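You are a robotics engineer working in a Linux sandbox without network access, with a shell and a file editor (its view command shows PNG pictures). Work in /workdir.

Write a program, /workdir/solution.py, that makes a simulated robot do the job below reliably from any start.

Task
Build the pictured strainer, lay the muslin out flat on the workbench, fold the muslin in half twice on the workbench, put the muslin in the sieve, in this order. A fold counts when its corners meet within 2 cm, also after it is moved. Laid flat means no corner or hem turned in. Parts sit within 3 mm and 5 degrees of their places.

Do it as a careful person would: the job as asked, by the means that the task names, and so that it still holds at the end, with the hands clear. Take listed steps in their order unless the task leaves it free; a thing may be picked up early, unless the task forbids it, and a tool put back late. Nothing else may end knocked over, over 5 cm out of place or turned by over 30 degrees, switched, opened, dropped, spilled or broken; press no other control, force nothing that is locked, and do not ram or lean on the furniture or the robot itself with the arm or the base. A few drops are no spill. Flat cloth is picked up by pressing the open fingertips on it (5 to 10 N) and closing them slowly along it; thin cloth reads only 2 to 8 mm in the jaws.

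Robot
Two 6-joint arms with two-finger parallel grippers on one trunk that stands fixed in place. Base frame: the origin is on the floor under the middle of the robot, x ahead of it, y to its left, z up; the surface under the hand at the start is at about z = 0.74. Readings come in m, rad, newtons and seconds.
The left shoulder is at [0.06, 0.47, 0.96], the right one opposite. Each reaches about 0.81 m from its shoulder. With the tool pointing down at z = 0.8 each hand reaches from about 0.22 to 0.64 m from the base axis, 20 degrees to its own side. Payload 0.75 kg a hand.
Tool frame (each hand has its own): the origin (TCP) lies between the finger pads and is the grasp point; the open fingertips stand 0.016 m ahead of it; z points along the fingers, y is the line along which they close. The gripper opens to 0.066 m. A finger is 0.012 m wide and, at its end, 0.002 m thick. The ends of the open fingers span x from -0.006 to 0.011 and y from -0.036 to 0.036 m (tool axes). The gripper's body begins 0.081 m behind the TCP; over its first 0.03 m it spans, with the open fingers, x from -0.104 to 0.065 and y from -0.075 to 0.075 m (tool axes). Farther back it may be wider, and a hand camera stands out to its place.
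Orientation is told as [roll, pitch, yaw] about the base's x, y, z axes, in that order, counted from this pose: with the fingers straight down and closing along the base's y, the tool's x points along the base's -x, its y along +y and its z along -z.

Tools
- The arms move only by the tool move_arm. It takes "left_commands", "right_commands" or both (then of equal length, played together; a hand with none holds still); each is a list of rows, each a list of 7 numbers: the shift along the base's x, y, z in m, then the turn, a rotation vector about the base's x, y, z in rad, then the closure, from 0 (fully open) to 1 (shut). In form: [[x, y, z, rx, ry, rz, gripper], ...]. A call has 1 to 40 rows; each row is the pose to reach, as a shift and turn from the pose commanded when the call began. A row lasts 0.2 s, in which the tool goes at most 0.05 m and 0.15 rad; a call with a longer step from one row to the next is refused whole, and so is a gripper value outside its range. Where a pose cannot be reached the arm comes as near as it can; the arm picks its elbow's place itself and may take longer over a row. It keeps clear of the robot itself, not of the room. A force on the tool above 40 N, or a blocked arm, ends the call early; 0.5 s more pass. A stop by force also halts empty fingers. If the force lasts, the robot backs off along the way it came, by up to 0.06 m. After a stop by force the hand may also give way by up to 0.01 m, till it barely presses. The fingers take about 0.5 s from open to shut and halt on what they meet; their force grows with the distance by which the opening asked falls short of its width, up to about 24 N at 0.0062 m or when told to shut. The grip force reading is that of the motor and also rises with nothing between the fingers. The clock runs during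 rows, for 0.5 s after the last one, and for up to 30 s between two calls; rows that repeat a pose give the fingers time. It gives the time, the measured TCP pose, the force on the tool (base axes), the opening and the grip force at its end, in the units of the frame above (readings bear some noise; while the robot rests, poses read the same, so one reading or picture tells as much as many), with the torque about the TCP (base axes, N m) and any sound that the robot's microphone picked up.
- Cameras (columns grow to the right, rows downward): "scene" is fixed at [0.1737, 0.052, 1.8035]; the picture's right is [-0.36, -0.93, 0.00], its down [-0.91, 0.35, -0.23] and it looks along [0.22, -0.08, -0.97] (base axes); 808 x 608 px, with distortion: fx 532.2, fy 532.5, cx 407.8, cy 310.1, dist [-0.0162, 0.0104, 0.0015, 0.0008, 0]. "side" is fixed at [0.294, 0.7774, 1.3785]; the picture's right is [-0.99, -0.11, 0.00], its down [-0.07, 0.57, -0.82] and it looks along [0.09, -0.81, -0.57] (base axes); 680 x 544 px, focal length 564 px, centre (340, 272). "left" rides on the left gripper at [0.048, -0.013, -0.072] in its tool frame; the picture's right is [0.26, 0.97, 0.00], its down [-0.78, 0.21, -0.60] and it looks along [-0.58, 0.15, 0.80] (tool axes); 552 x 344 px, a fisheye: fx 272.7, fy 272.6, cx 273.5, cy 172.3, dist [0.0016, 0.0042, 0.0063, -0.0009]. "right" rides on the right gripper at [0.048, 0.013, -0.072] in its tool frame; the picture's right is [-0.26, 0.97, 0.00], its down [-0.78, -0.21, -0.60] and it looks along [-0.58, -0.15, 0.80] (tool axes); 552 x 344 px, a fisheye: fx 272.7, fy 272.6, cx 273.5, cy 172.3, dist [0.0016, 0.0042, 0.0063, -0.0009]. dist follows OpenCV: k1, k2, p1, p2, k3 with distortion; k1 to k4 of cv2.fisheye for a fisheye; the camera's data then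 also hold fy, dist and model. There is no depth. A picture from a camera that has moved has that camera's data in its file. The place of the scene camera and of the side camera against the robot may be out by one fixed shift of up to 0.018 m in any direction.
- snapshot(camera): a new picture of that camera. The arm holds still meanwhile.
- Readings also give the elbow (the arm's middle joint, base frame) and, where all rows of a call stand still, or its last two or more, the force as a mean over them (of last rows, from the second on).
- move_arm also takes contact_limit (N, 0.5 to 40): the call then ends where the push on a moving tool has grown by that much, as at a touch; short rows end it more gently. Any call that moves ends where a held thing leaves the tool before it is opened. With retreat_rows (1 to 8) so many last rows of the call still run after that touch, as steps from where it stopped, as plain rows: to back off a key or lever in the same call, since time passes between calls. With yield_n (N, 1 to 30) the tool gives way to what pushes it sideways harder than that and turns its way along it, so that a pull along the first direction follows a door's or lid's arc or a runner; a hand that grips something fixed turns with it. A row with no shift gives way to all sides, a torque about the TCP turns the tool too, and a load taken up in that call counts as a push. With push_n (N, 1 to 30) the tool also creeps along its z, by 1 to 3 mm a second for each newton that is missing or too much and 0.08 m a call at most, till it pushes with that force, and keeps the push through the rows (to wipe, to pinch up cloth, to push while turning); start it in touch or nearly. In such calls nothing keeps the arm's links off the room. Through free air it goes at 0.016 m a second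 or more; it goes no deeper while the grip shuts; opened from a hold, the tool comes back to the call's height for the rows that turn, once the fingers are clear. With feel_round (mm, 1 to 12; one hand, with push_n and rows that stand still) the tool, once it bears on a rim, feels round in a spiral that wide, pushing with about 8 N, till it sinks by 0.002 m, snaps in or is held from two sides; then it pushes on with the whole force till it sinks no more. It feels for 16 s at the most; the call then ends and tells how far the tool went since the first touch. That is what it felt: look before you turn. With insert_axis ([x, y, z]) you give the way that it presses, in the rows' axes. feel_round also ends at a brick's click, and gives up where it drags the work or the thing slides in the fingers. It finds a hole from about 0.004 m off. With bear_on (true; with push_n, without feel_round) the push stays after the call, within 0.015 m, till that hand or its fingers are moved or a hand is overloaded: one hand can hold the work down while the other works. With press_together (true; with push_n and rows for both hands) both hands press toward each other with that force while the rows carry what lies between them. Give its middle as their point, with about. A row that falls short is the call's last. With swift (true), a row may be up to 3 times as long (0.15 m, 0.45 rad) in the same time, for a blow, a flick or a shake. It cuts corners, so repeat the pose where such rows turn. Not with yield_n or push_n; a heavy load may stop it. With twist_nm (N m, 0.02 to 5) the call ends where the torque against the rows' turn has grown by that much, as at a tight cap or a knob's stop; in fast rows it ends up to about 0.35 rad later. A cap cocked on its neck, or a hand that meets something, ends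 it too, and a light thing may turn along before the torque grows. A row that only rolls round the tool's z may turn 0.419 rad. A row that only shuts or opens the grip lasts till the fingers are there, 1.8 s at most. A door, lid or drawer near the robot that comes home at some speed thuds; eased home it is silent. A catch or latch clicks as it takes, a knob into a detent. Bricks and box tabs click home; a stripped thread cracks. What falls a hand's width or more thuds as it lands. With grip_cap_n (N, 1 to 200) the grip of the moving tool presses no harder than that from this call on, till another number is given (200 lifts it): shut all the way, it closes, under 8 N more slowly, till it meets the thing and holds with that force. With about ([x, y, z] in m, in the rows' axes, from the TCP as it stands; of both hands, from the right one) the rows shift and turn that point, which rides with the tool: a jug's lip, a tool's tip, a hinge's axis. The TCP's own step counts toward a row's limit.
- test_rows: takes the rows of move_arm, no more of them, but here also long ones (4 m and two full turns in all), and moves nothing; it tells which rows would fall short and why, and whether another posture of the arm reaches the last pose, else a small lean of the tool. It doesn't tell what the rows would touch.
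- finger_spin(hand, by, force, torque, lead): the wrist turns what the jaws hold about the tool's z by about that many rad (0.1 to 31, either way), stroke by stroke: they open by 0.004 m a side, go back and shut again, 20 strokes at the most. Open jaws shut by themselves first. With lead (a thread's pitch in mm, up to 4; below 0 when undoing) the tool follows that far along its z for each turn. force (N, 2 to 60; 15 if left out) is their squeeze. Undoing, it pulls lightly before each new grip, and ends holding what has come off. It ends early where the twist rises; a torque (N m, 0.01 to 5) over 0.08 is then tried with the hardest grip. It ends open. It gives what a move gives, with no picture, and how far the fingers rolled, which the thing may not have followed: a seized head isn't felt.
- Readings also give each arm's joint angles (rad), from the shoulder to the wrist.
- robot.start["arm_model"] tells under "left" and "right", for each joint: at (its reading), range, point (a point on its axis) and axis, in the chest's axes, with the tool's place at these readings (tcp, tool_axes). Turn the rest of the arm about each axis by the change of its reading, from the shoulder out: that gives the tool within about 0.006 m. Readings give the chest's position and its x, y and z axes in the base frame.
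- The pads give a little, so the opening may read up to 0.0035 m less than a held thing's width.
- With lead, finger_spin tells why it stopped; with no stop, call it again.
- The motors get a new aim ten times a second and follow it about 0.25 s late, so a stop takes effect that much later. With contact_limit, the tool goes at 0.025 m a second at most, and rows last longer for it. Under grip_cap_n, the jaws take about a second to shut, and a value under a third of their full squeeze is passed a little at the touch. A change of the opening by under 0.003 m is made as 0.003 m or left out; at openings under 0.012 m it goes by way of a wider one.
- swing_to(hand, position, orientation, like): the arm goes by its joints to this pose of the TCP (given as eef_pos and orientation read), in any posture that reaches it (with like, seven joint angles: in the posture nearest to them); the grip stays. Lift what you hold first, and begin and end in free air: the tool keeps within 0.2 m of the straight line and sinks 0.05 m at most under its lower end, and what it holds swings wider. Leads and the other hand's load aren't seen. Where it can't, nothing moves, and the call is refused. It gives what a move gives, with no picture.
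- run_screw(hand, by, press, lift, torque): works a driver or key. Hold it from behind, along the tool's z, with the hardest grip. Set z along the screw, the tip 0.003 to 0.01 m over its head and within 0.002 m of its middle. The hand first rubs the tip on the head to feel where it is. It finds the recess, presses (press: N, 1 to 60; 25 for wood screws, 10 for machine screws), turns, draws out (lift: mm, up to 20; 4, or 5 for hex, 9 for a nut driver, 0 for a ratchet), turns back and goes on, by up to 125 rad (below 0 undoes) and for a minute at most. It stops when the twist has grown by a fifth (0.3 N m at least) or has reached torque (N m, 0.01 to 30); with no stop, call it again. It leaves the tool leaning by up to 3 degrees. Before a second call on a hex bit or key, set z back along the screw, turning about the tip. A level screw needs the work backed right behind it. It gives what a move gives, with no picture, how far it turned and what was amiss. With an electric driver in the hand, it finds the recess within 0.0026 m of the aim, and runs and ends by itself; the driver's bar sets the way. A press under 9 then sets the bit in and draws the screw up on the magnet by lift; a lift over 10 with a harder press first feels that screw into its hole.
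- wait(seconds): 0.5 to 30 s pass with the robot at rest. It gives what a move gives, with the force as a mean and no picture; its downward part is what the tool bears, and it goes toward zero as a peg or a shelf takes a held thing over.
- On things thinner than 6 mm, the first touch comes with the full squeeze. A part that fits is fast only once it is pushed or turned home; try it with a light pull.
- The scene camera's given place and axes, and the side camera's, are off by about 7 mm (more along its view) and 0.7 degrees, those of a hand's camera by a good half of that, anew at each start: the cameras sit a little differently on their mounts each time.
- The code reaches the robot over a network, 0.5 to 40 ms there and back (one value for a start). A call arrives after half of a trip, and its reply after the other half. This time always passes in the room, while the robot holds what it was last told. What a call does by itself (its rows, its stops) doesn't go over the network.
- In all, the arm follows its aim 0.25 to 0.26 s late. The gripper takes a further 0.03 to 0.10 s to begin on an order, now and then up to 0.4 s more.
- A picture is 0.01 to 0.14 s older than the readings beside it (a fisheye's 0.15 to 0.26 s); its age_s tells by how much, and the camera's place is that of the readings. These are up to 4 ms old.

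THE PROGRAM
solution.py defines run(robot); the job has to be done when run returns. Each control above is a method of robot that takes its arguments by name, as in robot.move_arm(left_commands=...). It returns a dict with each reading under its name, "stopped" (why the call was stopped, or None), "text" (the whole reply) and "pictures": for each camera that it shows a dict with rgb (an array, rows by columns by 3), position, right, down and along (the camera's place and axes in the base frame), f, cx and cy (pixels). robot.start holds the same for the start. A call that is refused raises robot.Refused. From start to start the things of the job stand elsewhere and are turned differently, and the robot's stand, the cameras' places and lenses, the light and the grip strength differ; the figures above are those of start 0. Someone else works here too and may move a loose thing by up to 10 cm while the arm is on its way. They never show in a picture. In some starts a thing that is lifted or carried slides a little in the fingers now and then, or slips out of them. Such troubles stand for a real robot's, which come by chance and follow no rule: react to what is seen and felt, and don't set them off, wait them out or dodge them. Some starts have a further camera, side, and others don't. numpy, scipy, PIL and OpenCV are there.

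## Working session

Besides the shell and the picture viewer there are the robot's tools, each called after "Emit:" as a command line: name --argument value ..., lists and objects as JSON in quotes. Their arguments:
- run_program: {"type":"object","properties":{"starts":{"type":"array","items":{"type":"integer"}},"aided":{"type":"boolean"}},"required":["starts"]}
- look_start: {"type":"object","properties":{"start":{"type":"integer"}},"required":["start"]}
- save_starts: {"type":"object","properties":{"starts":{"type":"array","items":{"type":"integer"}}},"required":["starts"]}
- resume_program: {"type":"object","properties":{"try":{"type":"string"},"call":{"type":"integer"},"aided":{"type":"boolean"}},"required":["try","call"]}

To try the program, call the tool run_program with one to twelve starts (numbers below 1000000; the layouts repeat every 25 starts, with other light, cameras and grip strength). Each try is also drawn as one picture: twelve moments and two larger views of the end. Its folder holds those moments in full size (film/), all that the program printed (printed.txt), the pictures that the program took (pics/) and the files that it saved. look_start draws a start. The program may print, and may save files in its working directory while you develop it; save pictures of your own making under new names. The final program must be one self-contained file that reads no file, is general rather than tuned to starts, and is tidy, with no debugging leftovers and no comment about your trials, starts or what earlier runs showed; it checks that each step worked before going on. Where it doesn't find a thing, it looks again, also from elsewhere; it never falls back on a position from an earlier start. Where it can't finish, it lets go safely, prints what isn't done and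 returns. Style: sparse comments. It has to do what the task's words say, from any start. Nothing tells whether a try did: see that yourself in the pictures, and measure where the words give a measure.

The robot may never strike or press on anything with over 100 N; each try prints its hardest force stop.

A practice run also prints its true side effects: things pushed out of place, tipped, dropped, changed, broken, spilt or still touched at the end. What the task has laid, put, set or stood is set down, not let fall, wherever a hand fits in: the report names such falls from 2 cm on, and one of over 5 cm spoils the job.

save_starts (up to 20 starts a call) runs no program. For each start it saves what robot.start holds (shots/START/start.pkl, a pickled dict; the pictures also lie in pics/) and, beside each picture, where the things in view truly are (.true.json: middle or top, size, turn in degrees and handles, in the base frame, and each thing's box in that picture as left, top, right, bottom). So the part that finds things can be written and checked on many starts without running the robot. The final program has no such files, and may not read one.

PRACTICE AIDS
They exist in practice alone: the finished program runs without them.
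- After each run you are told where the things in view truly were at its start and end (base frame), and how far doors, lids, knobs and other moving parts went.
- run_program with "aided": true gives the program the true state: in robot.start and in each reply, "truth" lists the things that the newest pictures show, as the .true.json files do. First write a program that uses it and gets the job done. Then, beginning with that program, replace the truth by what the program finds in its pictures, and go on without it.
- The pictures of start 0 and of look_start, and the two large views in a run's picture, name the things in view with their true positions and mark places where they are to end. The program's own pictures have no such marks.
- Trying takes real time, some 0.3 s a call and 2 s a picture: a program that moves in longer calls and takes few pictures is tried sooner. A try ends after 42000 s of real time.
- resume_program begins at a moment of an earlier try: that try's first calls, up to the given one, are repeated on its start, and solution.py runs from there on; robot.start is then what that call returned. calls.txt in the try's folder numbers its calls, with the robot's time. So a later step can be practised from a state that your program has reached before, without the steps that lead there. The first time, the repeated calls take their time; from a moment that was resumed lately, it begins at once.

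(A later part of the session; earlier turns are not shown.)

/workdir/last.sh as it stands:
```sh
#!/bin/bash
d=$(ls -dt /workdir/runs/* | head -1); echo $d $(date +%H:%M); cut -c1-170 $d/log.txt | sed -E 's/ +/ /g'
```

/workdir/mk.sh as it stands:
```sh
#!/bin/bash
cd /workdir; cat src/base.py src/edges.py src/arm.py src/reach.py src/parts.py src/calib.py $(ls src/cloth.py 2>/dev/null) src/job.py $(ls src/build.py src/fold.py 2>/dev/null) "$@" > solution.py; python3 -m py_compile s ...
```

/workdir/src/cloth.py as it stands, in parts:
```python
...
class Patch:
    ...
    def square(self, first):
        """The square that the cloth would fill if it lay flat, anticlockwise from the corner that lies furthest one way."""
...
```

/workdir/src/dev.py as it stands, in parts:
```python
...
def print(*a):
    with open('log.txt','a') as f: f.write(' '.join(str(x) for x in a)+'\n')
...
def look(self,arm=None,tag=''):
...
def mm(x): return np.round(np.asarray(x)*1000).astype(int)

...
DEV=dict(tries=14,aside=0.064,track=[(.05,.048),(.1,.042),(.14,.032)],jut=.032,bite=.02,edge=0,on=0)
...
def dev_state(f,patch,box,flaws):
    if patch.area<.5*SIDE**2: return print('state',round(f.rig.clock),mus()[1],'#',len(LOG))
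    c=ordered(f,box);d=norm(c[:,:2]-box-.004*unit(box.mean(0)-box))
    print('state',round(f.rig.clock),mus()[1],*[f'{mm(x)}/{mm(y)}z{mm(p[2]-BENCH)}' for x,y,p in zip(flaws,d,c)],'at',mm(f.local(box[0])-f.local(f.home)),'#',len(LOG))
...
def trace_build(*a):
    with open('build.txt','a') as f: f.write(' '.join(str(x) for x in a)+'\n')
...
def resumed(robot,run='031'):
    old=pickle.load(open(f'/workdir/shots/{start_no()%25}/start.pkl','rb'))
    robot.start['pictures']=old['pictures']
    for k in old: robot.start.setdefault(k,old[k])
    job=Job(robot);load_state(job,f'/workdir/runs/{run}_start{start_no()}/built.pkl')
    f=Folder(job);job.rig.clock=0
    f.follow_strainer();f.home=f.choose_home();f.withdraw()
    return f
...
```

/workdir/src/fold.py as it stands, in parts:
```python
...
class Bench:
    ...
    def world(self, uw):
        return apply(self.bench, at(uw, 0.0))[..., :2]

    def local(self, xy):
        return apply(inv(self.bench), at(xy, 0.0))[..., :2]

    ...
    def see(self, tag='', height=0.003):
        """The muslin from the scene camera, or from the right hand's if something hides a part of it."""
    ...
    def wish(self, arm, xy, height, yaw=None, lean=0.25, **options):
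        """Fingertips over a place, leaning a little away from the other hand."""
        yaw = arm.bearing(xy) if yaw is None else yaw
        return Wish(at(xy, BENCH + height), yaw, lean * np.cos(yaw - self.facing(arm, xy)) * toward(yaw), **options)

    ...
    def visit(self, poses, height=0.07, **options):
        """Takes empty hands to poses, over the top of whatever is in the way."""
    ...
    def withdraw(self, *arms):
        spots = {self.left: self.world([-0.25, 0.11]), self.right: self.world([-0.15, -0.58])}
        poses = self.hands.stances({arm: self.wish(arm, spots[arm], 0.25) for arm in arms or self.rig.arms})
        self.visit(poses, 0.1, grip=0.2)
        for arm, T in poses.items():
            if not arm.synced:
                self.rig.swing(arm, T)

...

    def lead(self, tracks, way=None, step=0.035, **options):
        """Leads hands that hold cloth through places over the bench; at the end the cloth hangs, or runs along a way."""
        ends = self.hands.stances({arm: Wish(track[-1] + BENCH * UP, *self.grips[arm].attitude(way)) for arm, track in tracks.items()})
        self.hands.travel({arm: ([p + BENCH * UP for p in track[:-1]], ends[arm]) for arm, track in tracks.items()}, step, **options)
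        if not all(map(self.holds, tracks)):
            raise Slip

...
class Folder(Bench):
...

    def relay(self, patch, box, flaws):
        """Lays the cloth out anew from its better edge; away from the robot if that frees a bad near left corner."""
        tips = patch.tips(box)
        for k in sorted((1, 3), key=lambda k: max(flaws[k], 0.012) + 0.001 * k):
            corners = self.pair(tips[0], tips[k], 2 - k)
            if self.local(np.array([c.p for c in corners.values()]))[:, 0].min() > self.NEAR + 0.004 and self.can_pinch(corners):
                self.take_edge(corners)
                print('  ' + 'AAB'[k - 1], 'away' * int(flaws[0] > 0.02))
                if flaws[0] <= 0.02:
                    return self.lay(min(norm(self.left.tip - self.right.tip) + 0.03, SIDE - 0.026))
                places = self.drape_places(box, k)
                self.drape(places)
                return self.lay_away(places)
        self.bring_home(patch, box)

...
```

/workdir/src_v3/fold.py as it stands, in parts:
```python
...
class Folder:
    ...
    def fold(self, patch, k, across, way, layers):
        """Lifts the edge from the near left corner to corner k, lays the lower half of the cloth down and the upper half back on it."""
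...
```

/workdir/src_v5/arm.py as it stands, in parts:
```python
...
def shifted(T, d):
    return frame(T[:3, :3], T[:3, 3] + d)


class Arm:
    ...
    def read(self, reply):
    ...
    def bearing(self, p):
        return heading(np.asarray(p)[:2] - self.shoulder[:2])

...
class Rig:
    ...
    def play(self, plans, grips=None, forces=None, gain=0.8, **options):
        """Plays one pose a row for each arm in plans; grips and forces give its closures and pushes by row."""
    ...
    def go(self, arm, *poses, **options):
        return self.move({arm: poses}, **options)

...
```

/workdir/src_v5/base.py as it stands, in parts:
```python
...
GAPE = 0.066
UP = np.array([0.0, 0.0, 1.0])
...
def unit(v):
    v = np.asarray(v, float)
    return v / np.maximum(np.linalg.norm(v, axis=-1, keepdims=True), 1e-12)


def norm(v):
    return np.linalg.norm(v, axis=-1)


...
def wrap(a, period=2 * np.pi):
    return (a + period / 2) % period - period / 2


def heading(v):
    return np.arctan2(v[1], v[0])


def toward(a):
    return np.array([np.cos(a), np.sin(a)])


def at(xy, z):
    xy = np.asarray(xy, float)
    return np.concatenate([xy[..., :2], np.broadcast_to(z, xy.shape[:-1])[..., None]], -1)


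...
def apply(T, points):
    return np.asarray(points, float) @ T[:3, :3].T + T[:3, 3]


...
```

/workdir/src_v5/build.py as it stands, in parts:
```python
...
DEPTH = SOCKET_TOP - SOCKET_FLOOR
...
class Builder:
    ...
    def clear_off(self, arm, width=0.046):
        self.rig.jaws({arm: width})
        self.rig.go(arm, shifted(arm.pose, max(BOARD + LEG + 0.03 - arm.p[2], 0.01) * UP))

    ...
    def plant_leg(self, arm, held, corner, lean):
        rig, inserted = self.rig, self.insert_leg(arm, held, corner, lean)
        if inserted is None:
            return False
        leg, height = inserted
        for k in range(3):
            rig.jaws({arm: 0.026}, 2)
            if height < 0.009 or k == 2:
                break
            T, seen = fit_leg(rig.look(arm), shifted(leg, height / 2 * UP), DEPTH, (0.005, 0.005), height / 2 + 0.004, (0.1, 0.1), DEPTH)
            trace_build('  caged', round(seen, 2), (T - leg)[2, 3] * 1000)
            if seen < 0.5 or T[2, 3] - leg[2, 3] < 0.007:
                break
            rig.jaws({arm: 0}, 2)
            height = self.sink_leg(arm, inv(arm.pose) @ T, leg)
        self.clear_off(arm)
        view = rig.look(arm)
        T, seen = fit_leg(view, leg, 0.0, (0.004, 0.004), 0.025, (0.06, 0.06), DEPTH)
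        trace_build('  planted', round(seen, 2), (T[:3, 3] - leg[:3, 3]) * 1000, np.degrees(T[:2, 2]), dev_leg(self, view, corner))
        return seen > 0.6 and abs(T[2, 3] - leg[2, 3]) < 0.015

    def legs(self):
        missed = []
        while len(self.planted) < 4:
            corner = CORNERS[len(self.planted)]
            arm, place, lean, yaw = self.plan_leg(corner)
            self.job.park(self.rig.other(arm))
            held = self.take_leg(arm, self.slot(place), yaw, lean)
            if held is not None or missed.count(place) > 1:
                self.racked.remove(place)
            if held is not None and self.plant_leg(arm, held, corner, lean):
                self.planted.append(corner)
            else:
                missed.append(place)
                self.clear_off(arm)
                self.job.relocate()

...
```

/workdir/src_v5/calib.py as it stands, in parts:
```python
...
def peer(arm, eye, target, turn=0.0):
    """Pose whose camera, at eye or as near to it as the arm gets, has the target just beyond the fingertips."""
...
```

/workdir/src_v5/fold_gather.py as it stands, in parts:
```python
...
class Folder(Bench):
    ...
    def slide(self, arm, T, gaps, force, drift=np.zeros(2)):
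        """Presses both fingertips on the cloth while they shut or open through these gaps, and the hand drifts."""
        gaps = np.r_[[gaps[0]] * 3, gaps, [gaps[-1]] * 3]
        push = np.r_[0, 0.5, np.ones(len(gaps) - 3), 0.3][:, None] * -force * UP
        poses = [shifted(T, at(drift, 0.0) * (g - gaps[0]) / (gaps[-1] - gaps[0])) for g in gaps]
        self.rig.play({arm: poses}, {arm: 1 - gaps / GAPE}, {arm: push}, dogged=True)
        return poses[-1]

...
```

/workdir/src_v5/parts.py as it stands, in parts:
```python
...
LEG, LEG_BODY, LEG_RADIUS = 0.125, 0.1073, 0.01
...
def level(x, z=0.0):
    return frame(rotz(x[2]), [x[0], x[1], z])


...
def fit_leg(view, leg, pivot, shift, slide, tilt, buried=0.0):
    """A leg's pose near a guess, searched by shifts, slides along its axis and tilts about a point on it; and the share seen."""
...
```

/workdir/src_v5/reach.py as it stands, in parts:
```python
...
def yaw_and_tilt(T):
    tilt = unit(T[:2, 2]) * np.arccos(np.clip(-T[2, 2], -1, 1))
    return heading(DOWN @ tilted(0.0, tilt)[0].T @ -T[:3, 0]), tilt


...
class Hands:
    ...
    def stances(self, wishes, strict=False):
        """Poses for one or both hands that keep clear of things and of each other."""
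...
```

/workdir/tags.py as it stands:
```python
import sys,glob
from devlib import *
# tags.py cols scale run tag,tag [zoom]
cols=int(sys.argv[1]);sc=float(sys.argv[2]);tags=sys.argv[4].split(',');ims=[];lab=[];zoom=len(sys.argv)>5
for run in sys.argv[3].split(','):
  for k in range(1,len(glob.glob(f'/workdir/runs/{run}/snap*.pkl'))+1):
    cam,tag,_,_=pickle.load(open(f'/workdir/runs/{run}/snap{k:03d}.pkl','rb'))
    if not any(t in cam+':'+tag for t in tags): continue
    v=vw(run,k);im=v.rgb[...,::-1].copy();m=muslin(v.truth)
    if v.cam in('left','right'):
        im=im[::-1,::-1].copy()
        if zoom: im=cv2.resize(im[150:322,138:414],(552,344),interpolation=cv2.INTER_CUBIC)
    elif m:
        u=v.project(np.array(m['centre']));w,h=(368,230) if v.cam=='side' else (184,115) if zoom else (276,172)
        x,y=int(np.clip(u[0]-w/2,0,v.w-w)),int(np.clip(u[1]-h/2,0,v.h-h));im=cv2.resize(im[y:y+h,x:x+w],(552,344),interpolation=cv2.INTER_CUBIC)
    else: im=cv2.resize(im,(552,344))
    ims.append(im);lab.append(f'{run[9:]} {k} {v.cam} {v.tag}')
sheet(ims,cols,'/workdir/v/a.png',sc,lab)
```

View /workdir/v/a.png

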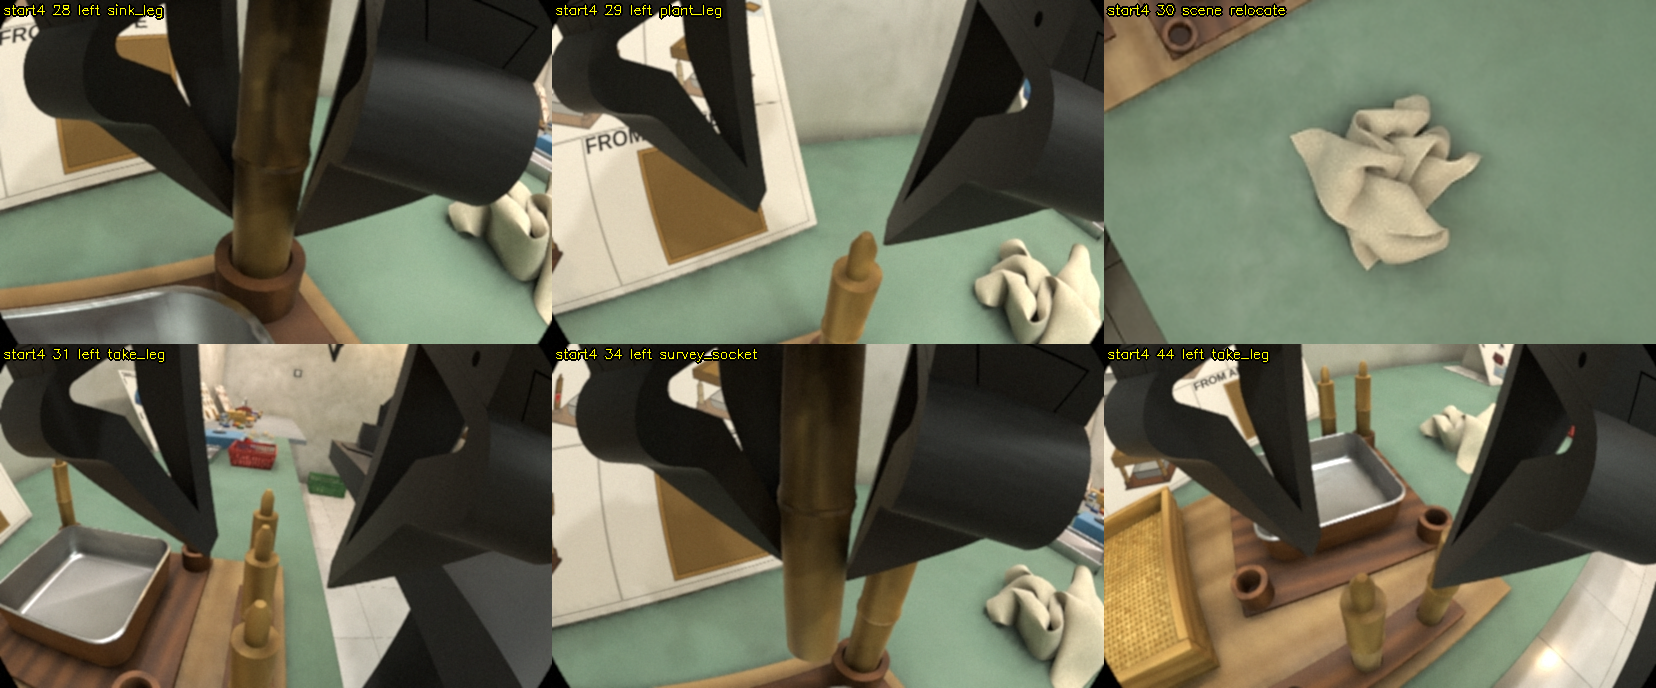

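```bash
cd /workdir && cat src/reach.py && grep -n "def peer" -A12 src/*.py | head -20 && sed -n 60,99p src/dev.py
```

```text
# The hand as boxes in the tool's frame: fingers, knuckles, rail, both camera mounts and wrist.
HAND_BOXES = np.array([[[-0.011, -0.024, -0.025], [0.011, 0.024, -0.005]], [[-0.022, -0.05, -0.081], [0.022, 0.05, -0.03]],
                       [[-0.037, -0.075, -0.115], [0.037, 0.075, -0.081]], [[0.0, -0.028, -0.1], [0.066, 0.028, -0.06]],
                       [[-0.108, -0.03, -0.14], [0.0, 0.03, -0.078]], [[-0.04, -0.045, -0.24], [0.04, 0.045, -0.115]]])
HAND_CORNERS = np.array([[box[i, 0], box[j, 1], box[k, 2]] for box in HAND_BOXES for i in (0, 1) for j in (0, 1) for k in (0, 1)])


def tilted(yaw, tilt):
    """Orientations with the fingers turned by yaw about the vertical and then swung out by the level vector tilt."""
    yaw, tilt = np.atleast_1d(yaw), np.atleast_2d(tilt)
    return rot(at(tilt[:, ::-1] * [1, -1], 0.0)) @ rot(yaw[:, None] * UP) @ DOWN


def yaw_and_tilt(T):
    tilt = unit(T[:2, 2]) * np.arccos(np.clip(-T[2, 2], -1, 1))
    return heading(DOWN @ tilted(0.0, tilt)[0].T @ -T[:3, 0]), tilt


def tip_of(T):
    return apply(T, [0, 0, TIP])


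def rocked(T, e, angle):
    """T turned about its fingertips so that the finger on the side of e goes down."""
    R = rot(angle * np.cross(UP, e)) @ T[:3, :3]
    return frame(R, tip_of(T) - TIP * R[:, 2])


def span_at(height):
    """How far out from the shoulder the wrist gets at a height above it."""
    steep = HIGH[1] + KINK - 0.02
    drop = UPPER * np.cos(steep) - height
    hanging = UPPER * np.sin(steep) + np.sqrt(np.maximum(FORE ** 2 - drop ** 2, 0))
    return np.where(drop > 0.04, hanging, np.sqrt(np.maximum(0.596 ** 2 - height ** 2, 0)))


def gap_to(T, points):
    local = apply(inv(T), points[norm(points - T[:3, 3]) < 0.3])[:, None]
    beyond = np.maximum(HAND_BOXES[:, 0] - local, local - HAND_BOXES[:, 1])
    return (norm(np.maximum(beyond, 0)) + np.minimum(beyond.max(-1), 0)).min(initial=1.0)


def clearance(T, points):
    """How far a hand stays from the bench, from the robot's own stand and from some points."""
    x, _, z = apply(T, HAND_CORNERS[8:]).T
    return min(gap_to(T, points), z.min() - BENCH + 0.004, np.maximum(x - 0.172, z - 0.89).min())


def forearms_gap(arms, poses):
    lines = [np.linspace(*arm.chain(arm.ik(T))[0][1:], 9) for arm, T in zip(arms, poses)]
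    return min(gap_to(poses[0], lines[1]) - 0.04, gap_to(poses[1], lines[0]) - 0.04, norm(lines[0][:, None] - lines[1]).min() - 0.08)


def hand_gaps(first, second):
    """For all pairs of two hands' poses, the widest gap that a plane between them leaves."""
    line = second[0, :3, 3] - first[0, :3, 3]
    if norm(line[:2]) > 0.4:
        return np.ones((len(first), len(second)))
    turn, rise = (a.ravel() for a in np.meshgrid(heading(line) + np.arange(-0.9, 1, 0.3), np.arange(-0.9, 1, 0.225)))
    normals = at((toward(turn) * np.cos(rise)).T, np.sin(rise))
    a, b = (np.float32((HAND_CORNERS @ T[:, :3, :3].transpose(0, 2, 1) + T[:, None, :3, 3]) @ normals.T) for T in (first, second))
    return (b.min(1)[None] - a.max(1)[:, None]).max(-1)


class Wish:
    """A place for the fingertips with the yaw and tilt that would suit best.

    With level the closing line stays level; work gives the poses that the hand will take there, which must be free too."""

    def __init__(self, tip, yaw, tilt, level=False, last=None, turns=(-1.2, 1.2), flip=False, work=lambda T: [T]):
        self.tip, self.yaw, self.tilt = tip, yaw, np.asarray(tilt, float)
        self.level, self.last, self.turns, self.flip, self.work = level, last, turns, flip, work


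class Hands:
    """Leads the fingertips along paths, turning and leaning the hands as reach and obstacles demand."""

    def __init__(self, rig, obstacles):
        self.rig, self.obstacles = rig, obstacles

    def options(self, arm, wish):
        """Poses for a wish with their costs and shortfalls, the cheapest first."""
        bearing, tilt = arm.bearing(wish.tip), wish.tilt
        yaw = np.clip(wish.yaw, bearing - 2.75, bearing + 2.75)
        step = 0.1 if wish.level else 0.2
        yaws = yaw + step * np.arange(round(wish.turns[0] / step), round(wish.turns[1] / step) + 1)
        yaws = np.r_[yaws, [bearing] * int(yaws[0] < bearing < yaws[-1]), *[yaws + a for a in (-np.pi, np.pi) if wish.flip]]
        yaws = yaws[np.abs(yaws - bearing) < 2.8]
        if wish.level:
            yaws, leans = (g.ravel() for g in np.meshgrid(yaws, np.arange(-0.95, 0.96, 0.05)))
            tilts = toward(yaws).T * leans[:, None]
        else:
            tilts = [lean * toward(bearing + np.arange(-1.2, 1.21, 0.2)).T for lean in np.arange(0.1, 1.7, 0.1)]
            tilts += [tilt + r * toward(np.arange(8) * np.pi / 4).T for r in (0.1, 0.25)]
            tilts = np.vstack([tilt, [0, 0], *tilts] + ([wish.last[1]] if wish.last else []))
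            yaws, tilts = np.repeat(yaws, len(tilts)), np.tile(tilts, (len(yaws), 1))
        R = tilted(yaws, tilts)
        pads = wish.tip - TIP * R[:, :, 2] + 0.005 * np.abs(R[:, 2, :1]) * UP
        wrist = pads - R @ (PAD + [0, 0, HAND]) - arm.shoulder
        short = np.maximum(norm(wrist[:, :2]) - np.minimum(span_at(wrist[:, 2] - 0.035 * wish.level), span_at(wrist[:, 2]) - 0.012 * wish.level), 0)
        pads -= short[:, None] * at(unit(wrist[:, :2]), 0.0)
        cost = np.abs(wrap(yaws - yaw, np.pi)) + 0.6 * (np.abs(yaws - yaw) > np.pi / 2) + norm(tilts - tilt) + 100 * short + arm.awkward(R, pads)
        if wish.last:
            cost += 0.5 * np.abs(yaws - wish.last[0]) + 0.7 * norm(tilts - wish.last[1])
        best = np.argsort(cost)[:400]
        poses = np.tile(np.eye(4), (len(best), 1, 1))
        poses[:, :3, :3], poses[:, :3, 3] = R[best], pads[best]
        return cost[best], poses, short[best]

    def stances(self, wishes, strict=False):
        """Poses for one or both hands that keep clear of things and of each other."""
        arms = self.rig.arms
        costs, poses, shorts = zip(*(self.options(arm, wishes[arm]) if arm in wishes else (np.zeros(1), arm.pose[None], np.zeros(1)) for arm in arms))
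        gaps = hand_gaps(*poses)
        total, rooms = costs[0][:, None] + costs[1] + 200 * np.maximum(0.014 - gaps, 0), {}
        while True:
            pair = np.unravel_index(np.argmin(total), total.shape)
            chosen = [poses[0][pair[0]], poses[1][pair[1]]]
            if not np.isfinite(total[pair]):
                raise Failure('a place is out of reach')
            fresh = [k for k, arm in enumerate(arms) if arm in wishes and (arm, pair[k]) not in rooms]
            for k in fresh:
                work = wishes[arms[k]].work(chosen[k])
                room = rooms[arms[k], pair[k]] = min(min(clearance(T, self.obstacles), float(arms[k].reaches(T))) for T in work)
                cost = 40 * max(0.012 - room, 0) + 300 * max(0.004 - room, 0) + 2 * (room <= 0) if arms[k].reaches(chosen[k]) else np.inf
                (total.T if k else total)[pair[k]] += cost
            if not fresh:
                if pair in rooms or len(rooms) > 900:
                    break
                rooms[pair] = forearms_gap(arms, chosen)
                total[pair] += 200 * max(0.012 - rooms[pair], 0)
        self.cost = total[pair]
        self.why = gaps[pair], [(shorts[k][pair[k]], rooms.get((arm, pair[k]))) for k, arm in enumerate(arms)]
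        if strict and (gaps[pair] < 0.007 or any(shorts[k][pair[k]] > 0.003 or rooms.get((arm, pair[k]), 1) < 0.001 for k, arm in enumerate(arms))):
            raise Failure('a place is out of reach')
        return {arm: T for arm, T in zip(arms, chosen) if arm in wishes}

    def route(self, routes):
        """Each route lists places for the fingertips and ends in a pose; gives poses in which the hands turn evenly on the way."""
        places = {arm: np.array([arm.tip, *way, tip_of(T)]) for arm, (way, T) in routes.items()}
        marks = np.r_[0, np.cumsum(np.max([norm(np.diff(p, axis=0)) for p in places.values()], 0) + 1e-6)]
        times = np.concatenate([[0]] + [np.linspace(a, b, int(np.ceil((b - a) / 0.04)) + 1)[1:] for a, b in zip(marks, marks[1:])])
        steps = [{arm: arm.pose for arm in routes}] + [{arm: T for arm, (_, T) in routes.items()}] * (len(times) - 1)

        def attitude(arm, T):
            yaw, tilt = yaw_and_tilt(T)
            return np.r_[arm.bearing(T[:3, 3]) + wrap(yaw - arm.bearing(T[:3, 3])), tilt]

        def swept(A, B):
            return [between(A, B, t) for t in (0, 0.35, 0.7)]

        def wish(arm, i, neighbour, careful):
            first, final, last = (attitude(arm, steps[k][arm]) for k in (0, -1, neighbour))
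            now = first + np.clip(1.4 * times[i] / marks[-1] - 0.15, 0, 1) * (final - first)
            now += 0.6 * careful * (last - now)
            return Wish(np.array([np.interp(times[i], marks, c) for c in places[arm].T]), now[0], now[1:], last=(last[0], last[1:]),
                        work=lambda T: swept(T, steps[neighbour][arm]) if careful else [T])

        inner = range(1, len(times) - 1)
        for i in inner:
            steps[i] = self.stances({arm: wish(arm, i, i - 1, False) for arm in routes})
        for side in (1, -1):
            for i in inner[::-side]:
                tight = {arm: min(clearance(T, self.obstacles) for T in swept(steps[i][arm], steps[i + side][arm])) < 0.002 for arm in routes}
                if any(tight.values()):
                    steps[i] = self.stances({arm: wish(arm, i, i + side, tight[arm]) for arm in routes})
        return {arm: [step[arm] for step in steps[1:]] for arm in routes}

    def travel(self, routes, step=0.04, **options):
        return self.rig.move(self.route(routes), step, **options)
src/calib.py:18:def peer(arm, eye, target, turn=0.0):
src/calib.py-19-    """Pose whose camera, at eye or as near to it as the arm gets, has the target just beyond the fingertips."""
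src/calib.py-20-    eye = np.array(eye, float)
src/calib.py-21-    for _ in range(30):
src/calib.py-22-        R = rotz(arm.bearing(eye) + turn) @ DOWN
src/calib.py-23-        gaze, want = R @ unit([-0.35, 0.1 * arm.side, 0.93]), unit(target - eye)
src/calib.py-24-        R = rot(unit(np.cross(gaze, want)) * np.arccos(np.clip(gaze @ want, -1, 1))) @ R
src/calib.py-25-        T = frame(R, eye - R @ arm.mount[:3, 3])
src/calib.py-26-        if arm.reaches(T, 0.08):
src/calib.py-27-            break
src/calib.py-28-        eye[:2] -= 0.015 * toward(arm.bearing(eye))
src/calib.py-29-    return T
src/calib.py-30-
    t=[t for t in view.truth if t['name']=='sieve' and 'centre' in t]
    if not t: return ''
    t=t[0];S=true_stand()
    return 'TRUE',(apply(inv(S),t['centre'])*1000).round(1),t['tilt'],wrap(t['yaw']-KNOWN['drip stand']['yaw'],90),t['foot_top_z']

def start_no():
    import re
    return int(re.search(r'start(\d+)',os.getcwd())[1])
def quick(job):
    name=f'/workdir/states/{start_no()}.pkl'
    if os.path.exists(name): load_state(job,name);job.park()
    else: job.calibrate();save_state(job)
def mus():
    m=KNOWN['muslin'];return np.array(m['own_corners']),m.get('lies_open')
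def true_corners(f):
    G=f.job.stand@inv(true_stand());c=apply(G,mus()[0]);c[:,2]=mus()[0][:,2];return c
def try_build(job):
    job.calibrate();save_state(job)
    b=Builder(job)
    try: b.legs();b.sieve()
    except Failure as e:
        print('FAIL',e);job.rig.jaws({a:0.06 for a in job.rig.arms});job.park()
    save_state(job,'built.pkl')
    print('end',job.rig.clock)
def mm(x): return np.round(np.asarray(x)*1000).astype(int)

import itertools
DEV=dict(tries=14,aside=0.064,track=[(.05,.048),(.1,.042),(.14,.032)],jut=.032,bite=.02,edge=0,on=0)
def ordered(f,box):
    c=true_corners(f);ways=[np.roll(c[::d],k,0) for d in (1,-1) for k in range(4)]
    return min(ways,key=lambda x:np.sum(np.minimum(norm(x[:,:2]-box),.15)))
def dev_pinch(f,grasps,how):
    for arm in grasps: f.rig.look(arm,'pinched')
    c=true_corners(f);name=[n+str(w.index(how)) for n,w in (('H',AT_HEM),('T',TOP_LAYER),('B',BOTH_LAYERS)) if how in w][0]
    print('  pinch',name,*[f'{a.name[0]}{a.width*1000:.1f} t{np.sort(mm(norm(c-a.tip)))[0]} s{np.degrees(f.grips[a].skew):.0f}' for a,(T,e) in grasps.items()],'#',len(LOG))
def dev_hang(f):
    f.rig.look(None,'hang');c=true_corners(f);out=[]
    for a in f.rig.arms:
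        i=np.argmin(norm(c-a.tip));b=min([(i+1)%4,(i-1)%4],key=lambda m:c[m,2]);out.append(norm(c[b]-a.tip))
    print('  hang',mm(out))
```

```bash
cd /workdir && cp -r src src_v6 && python3 - <<'E'
import re
p='src/build.py';s=open(p).read()
old=s[s.index("        self.clear_off(arm)\n        view = rig.look(arm)\n        T, seen = fit_leg(view, leg, 0.0"):s.index("    def legs(self):")]
new='''        self.clear_off(arm)
        return self.stands(arm, leg)

    def stands(self, arm, leg):
        """Whether a leg stands at its place, as the hand's camera has it from above or from further back."""
        middle, back = apply(leg, LEG / 2 * UP), -toward(arm.bearing(arm.p))
        for away in (0.0, 0.13, 0.18):
            if away:
                self.rig.go(arm, shifted(arm.pose, 0.02 * UP), peer(arm, middle + at(away * back, 0.2), middle))
            T, seen = fit_leg(self.rig.look(arm), leg, 0.0, (0.004 + 0.02 * away,) * 2, 0.025, (0.06, 0.06), DEPTH)
            trace_build('  planted', round(seen, 2), (T[:3, 3] - leg[:3, 3]) * 1000, np.degrees(T[:2, 2]), away)
            if seen > 0.6 and abs(T[2, 3] - leg[2, 3]) < 0.015 and away >= DEV['away']:
                return True
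        return False

'''
s=s.replace(old,new);open(p,'w').write(s)
p='src/fold.py';s=open(p).read()
s=s.replace('''    def lead(self, tracks''','''    def slide(self, start, track, gap=0.055, force=6.0, yaw=None):
        """Presses both fingertips of the right hand on the cloth and slides it through places, each with the turn made by then."""
        arm, stops = self.right, np.array([[*start, 0]] + [[*p, turn] for p, turn in track])
        steps = np.vstack([np.linspace(a, b, int(np.max(np.abs(b - a) / [0.013, 0.013, 0.12])) + 2) for a, b in zip(stops, stops[1:])])

        def way(T, steps):
            return [level(step) @ level(-stops[0]) @ T for step in steps]

        yaw = arm.bearing(start) - stops[-1, 2] / 2 if yaw is None else yaw
        T = self.hands.stances({arm: self.wish(arm, start, 0.001, yaw, 0.0, level=True, work=lambda T: way(T, [*stops, *steps[::4]]))}, True)[arm]
        self.visit({arm: shifted(T, 0.04 * UP)}, grip=1 - gap / GAPE)
        self.rig.go(arm, shifted(T, 0.002 * UP), step=0.015)
        push = -force * UP + at(150 * np.diff(steps[:, :2], axis=0, prepend=steps[:1, :2]), 0.0)
        self.rig.play({arm: way(T, [stops[0], *steps, stops[-1], stops[-1]])}, forces={arm: [-2 * UP, *push, -force * UP, -UP]}, dogged=True)
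        self.rig.go(arm, shifted(way(T, stops)[-1], 0.04 * UP), step=0.015, dogged=True, gain=0)
        print('  slide', np.round(yaw_and_tilt(T)[0], 2), np.round(norm(yaw_and_tilt(T)[1]), 2), mm(stops[-1, :2] - start), round(np.degrees(stops[-1, 2])))

    def lead(self, tracks''')
s=s.replace('''    def relay(self, patch, box, flaws):''','''    def turn_home(self, middle, corner):
        """Slides the cloth by its middle until a corner lies at home, turning it where it clears the board."""
        diagonal = unit(self.ahead - self.leftward)
        angle, goal = wrap(heading(diagonal) - heading(middle - corner)), self.home + norm(middle - corner) * diagonal
        if abs(angle) < 0.3:
            return self.slide(middle, [(goal, angle)])
        hub, strokes = self.world([-0.055, -0.335]), int(abs(angle) / 1.9) + 1
        for k in range(strokes):
            self.slide(hub if k else middle, [(hub, 0), (hub, angle / strokes), (hub if k < strokes - 1 else goal, angle / strokes)])

    def iron(self, box):
        """Lets the near part of the cloth hang over the bench's edge and draws it up again, which undoes its tucks."""
        start = box.mean(0) + 0.03 * self.ahead
        brink, goal = self.world([self.NEAR + 0.04, self.local(start)[1]]), start + self.home - box[0]
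        self.slide(start, [(brink, 0), (brink, 0), (goal, 0)], yaw=heading(self.ahead) + 0.3)

    def relay(self, patch, box, flaws):''')
open(p,'w').write(s)
p='src/dev.py';s=open(p).read()
s=s.replace("DEV=dict(tries=14,","DEV=dict(away=0,tries=14,");open(p,'w').write(s)
E
sed -n 115,130p src/dev.py; grep -n "def play" -A42 src/arm.py; for t in "0 29[01]" "1 34[12]" "1 47[78]"; do set -- $t; grep -E " $2\." runs/046_start$1/calls.txt | tail -2; done
cat > src/exp23.py <<'E'

def state(f):
    patch=f.see('state');box=patch.square(f.leftward-f.ahead);flaws=patch.flaws(box);dev_state(f,patch,box,flaws);return patch,box,flaws
def run(robot):
    f=resumed(robot,'046')
    try:
        patch,box,flaws=state(f)
        f.iron(box);f.withdraw(f.right);patch,box,flaws=state(f)
        f.turn_home(box.mean(0),box[1]);f.withdraw(f.right);patch,box,flaws=state(f)
        f.iron(box);f.withdraw(f.right);patch,box,flaws=state(f)
        f.turn_home(box.mean(0),box[2]);f.withdraw(f.right);patch,box,flaws=state(f)
    except Exception as e:
        import traceback;print('FAIL',repr(e),[(x.name,x.lineno) for x in traceback.extract_tb(e.__traceback__)])
E
./mk.sh src/dev.py src/exp23.py
```

```text
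def resumed(robot,run='031'):
    old=pickle.load(open(f'/workdir/shots/{start_no()%25}/start.pkl','rb'))
    robot.start['pictures']=old['pictures']
    for k in old: robot.start.setdefault(k,old[k])
    job=Job(robot);load_state(job,f'/workdir/runs/{run}_start{start_no()}/built.pkl')
    f=Folder(job);job.rig.clock=0
    f.follow_strainer();f.home=f.choose_home();f.withdraw()
    return f
def measure(f,xy):
    arm=f.right;T=f.hands.stances({arm:f.wish(arm,xy,0.0)})[arm];f.visit({arm:shifted(T,0.03*UP)},grip=0.9);f.rig.go(arm,shifted(T,0.008*UP),step=0.015);z=[]
    for n in (5,15):
        f.rig.play({arm:[T]*3},forces={arm:[-0.7*n*UP,-n*UP,-n*UP]},dogged=True);z.append(round((arm.tip[2]-BENCH)*1000,1))
    f.rig.go(arm,shifted(T,0.03*UP),step=0.015,gain=0);return [float(x) for x in z]
191:    def play(self, plans, grips=None, forces=None, gain=0.8, **options):
192-        """Plays one pose a row for each arm in plans; grips and forces give its closures and pushes by row."""
193-        grips, forces = grips or {}, forces or {}
194-        aims = {arm: arm.commands(poses, forces.get(arm)) for arm, poses in plans.items()}
195-        starts = {arm: arm.q for arm in plans}
196-        reply = self.send({arm: list(zip(aims[arm][0], grips.get(arm, [arm.grip] * len(plans[arm])))) for arm in plans}, **options)
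197-        for arm, (_, goal, drag) in aims.items():
198-            free = gain and arm not in forces and not self.halted
199-            if free and arm.synced:
200-                arm.learn(starts[arm], goal, drag, gain)
201-            arm.drag = np.where(drag == 0, arm.drag, drag)
202-            if free and not arm.synced and np.all(drag[:3] != 0):
203-                arm.guess_aim(1.0)
204-        return reply
205-
206-    def send(self, rows, dogged=False, swift=False):
207-        """Commands rows of pose and closure. It goes on after a row that falls short, and when dogged after a stop too."""
208-        done, count, mishaps = 0, len(next(iter(rows.values()))), 0
209-        while done < count:
210-            part, owners = {arm: [(arm.aim, arm.grip)] for arm in rows}, []
211-            for i in range(done, count):
212-                steps = [apart(part[arm][-1][0], rows[arm][i][0]) for arm in rows]
213-                n = int(np.ceil(max(max(d / 0.049, w / 0.147, 1e-3) for d, w in steps) / (3 if swift else 1)))
214-                if len(owners) + n > 40:
215-                    break
216-                for arm, way in part.items():
217-                    way += [(between(way[-1][0], rows[arm][i][0], j / n), rows[arm][i][1]) for j in range(1, n + 1)]
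218-                owners += [i] * n
219-            commands = {arm.name + '_commands': [[*map(float, (T - arm.aim)[:3, 3]), *map(float, rotvec(T[:3, :3] @ arm.aim[:3, :3].T)),
220-                                                  float(grip)] for T, grip in way[1:]] for arm, way in part.items()}
221-            reply = self.take(self.robot.move_arm(**commands, **({'swift': True} if swift else {})))
222-            short = [arm for arm in rows if arm.name + ' hand out of reach' in reply['text']]
223-            self.halted = bool(reply['stopped'] or short)
224-            row = self.halted and re.search(r'row (\d+)', reply['stopped'] or reply['text'].split('out of reach')[1])
225-            last = min(int(row[1]), len(owners)) if row else len(owners)
226-            for arm, way in part.items():
227-                arm.aim, arm.grip = way[last]
228-                if reply['stopped'] or arm in short:
229-                    arm.guess_aim(0.0 if reply['stopped'] else 0.5)
230-            done, mishaps = owners[last - 1] + 1, mishaps + self.halted
231-            if mishaps > 8 or (reply['stopped'] and not dogged):
232-                break
233-        return reply
206 291.1 s move_arm
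207 291.1 s snapshot
248 342.1 s swing_to
249 342.1 s snapshot
323 478.1 s move_arm
324 478.1 s snapshot
```

Emit:
resume_program --try "046_start0" --call 206 --aided true

```text
start 0: the program ran to its end; ended at 366 s after 33 calls; force stops 0; side effects: none; picture: runs/047_start0/film.png
truly, at the start (base frame, m): bamboo leg middle [0.314, 0.178, 0.81], turned 91.0 degrees; bamboo leg middle [0.315, 0.118, 0.81], turned 91.0 degrees; bamboo leg middle [0.317, 0.058, 0.81], turned 91.0 degrees; bamboo leg middle [0.318, -0.002, 0.81], turned 91.0 degrees; sieve middle [0.529, 0.282, 0.772], turned -100.0 degrees; muslin middle [0.435, -0.242, 0.758], its own corners [[0.53, -0.269, 0.742], [0.497, -0.192, 0.741], [0.368, -0.155, 0.742], [0.414, -0.341, 0.741]], 26% lying open; workbench top [0.593, -0.23, 0.74], turned 91.0 degrees; sieve top [0.529, 0.282, 0.772], turned 80.0 degrees; parts board middle [0.44, 0.151, 0.75], turned -89.0 degrees; drip stand middle [0.478, 0.032, 0.771], turned -89.0 degrees; basket middle [0.384, -0.605, 0.765], turned -89.0 degrees
truly, at the end (base frame, m): bamboo leg middle [0.611, 0.173, 0.816], turned 104.0 degrees; bamboo leg middle [0.435, 0.169, 0.816], turned 98.0 degrees; bamboo leg middle [0.439, -0.007, 0.816], turned 79.0 degrees; bamboo leg middle [0.615, -0.003, 0.816], turned 69.0 degrees; sieve middle [0.525, 0.084, 0.883], turned -89.0 degrees; muslin middle [0.42, -0.274, 0.747], its own corners [[0.58, -0.319, 0.741], [0.494, -0.181, 0.756], [0.339, -0.244, 0.745], [0.388, -0.424, 0.741]], 63% lying open; workbench top [0.593, -0.23, 0.74], turned 91.0 degrees; sieve top [0.525, 0.084, 0.883], turned 91.0 degrees; basket middle [0.384, -0.605, 0.765], turned -89.0 degrees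; parts board middle [0.44, 0.151, 0.75], turned -89.0 degrees; steel platter middle [0.559, -0.601, 0.752], turned -89.0 degrees; small balance middle [0.501, -0.817, 0.772], turned -89.0 degrees; drip stand middle [0.525, 0.083, 0.771], turned -89.0 degrees; yellow key middle [0.425, -0.869, 0.773], slid to -0.0 (shut 0.0, open 0.002)
truly, parts that move: yellow key slides from 0 (shut) to 2 (open) mm: -0 at the start, -0 to -0 on the way, -0 at the end
```

```bash
cd /workdir && ./last.sh && python3 tags.py 3 0.9 047_start0 state
```

```text
/workdir/runs/047_start0 04:26
strainer 0.64 [50 57] 0
state 294 0.82 59/14z19 77/109z2 0/8z1 14/14z16 at [-3 8] # 2
 slide 0.33 0.0 [ 3 -8] 0
state 308 0.95 3/5z5 43/13z-9 0/10z1 14/14z16 at [-13 -8] # 3
 slide 1.2 0.0 [37 30] -81
state 322 0.71 2/12z1 68/34z1 91/77z16 71/51z2 at [ -16 -130] # 4
 slide 0.33 0.0 [ 12 130] 0
state 339 0.85 36/3z-2 9/12z1 15/20z16 107/92z12 at [-61 -15] # 5
 slide 0.11 0.0 [ 23 -139] 70
 slide -0.19 0.0 [-15 33] 70
state 366 0.63 75/106z5 16/16z1 70/32z1 107/113z16 at [-40 -57] # 6
```

View /workdir/v/a.png

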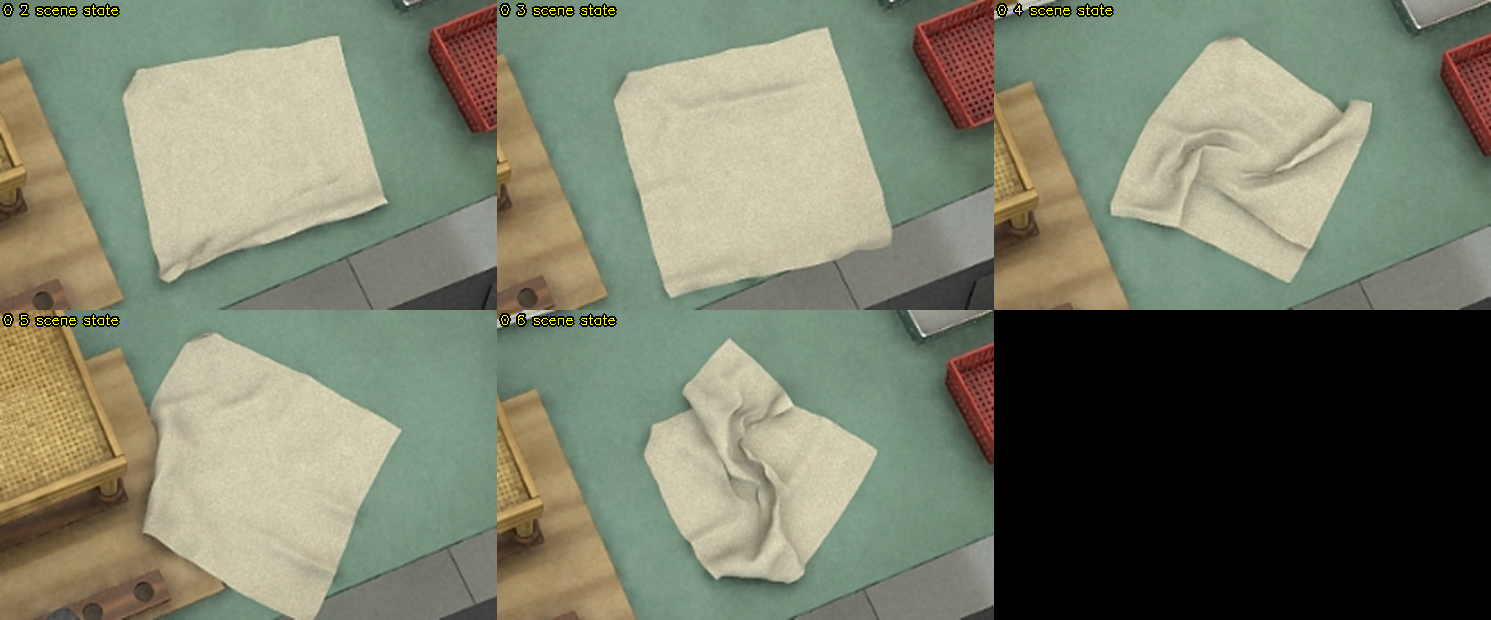

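```bash
cd /workdir
python3 tags.py 4 0.72 046_start2,046_start10 inspect
```

```text
(no output)
```

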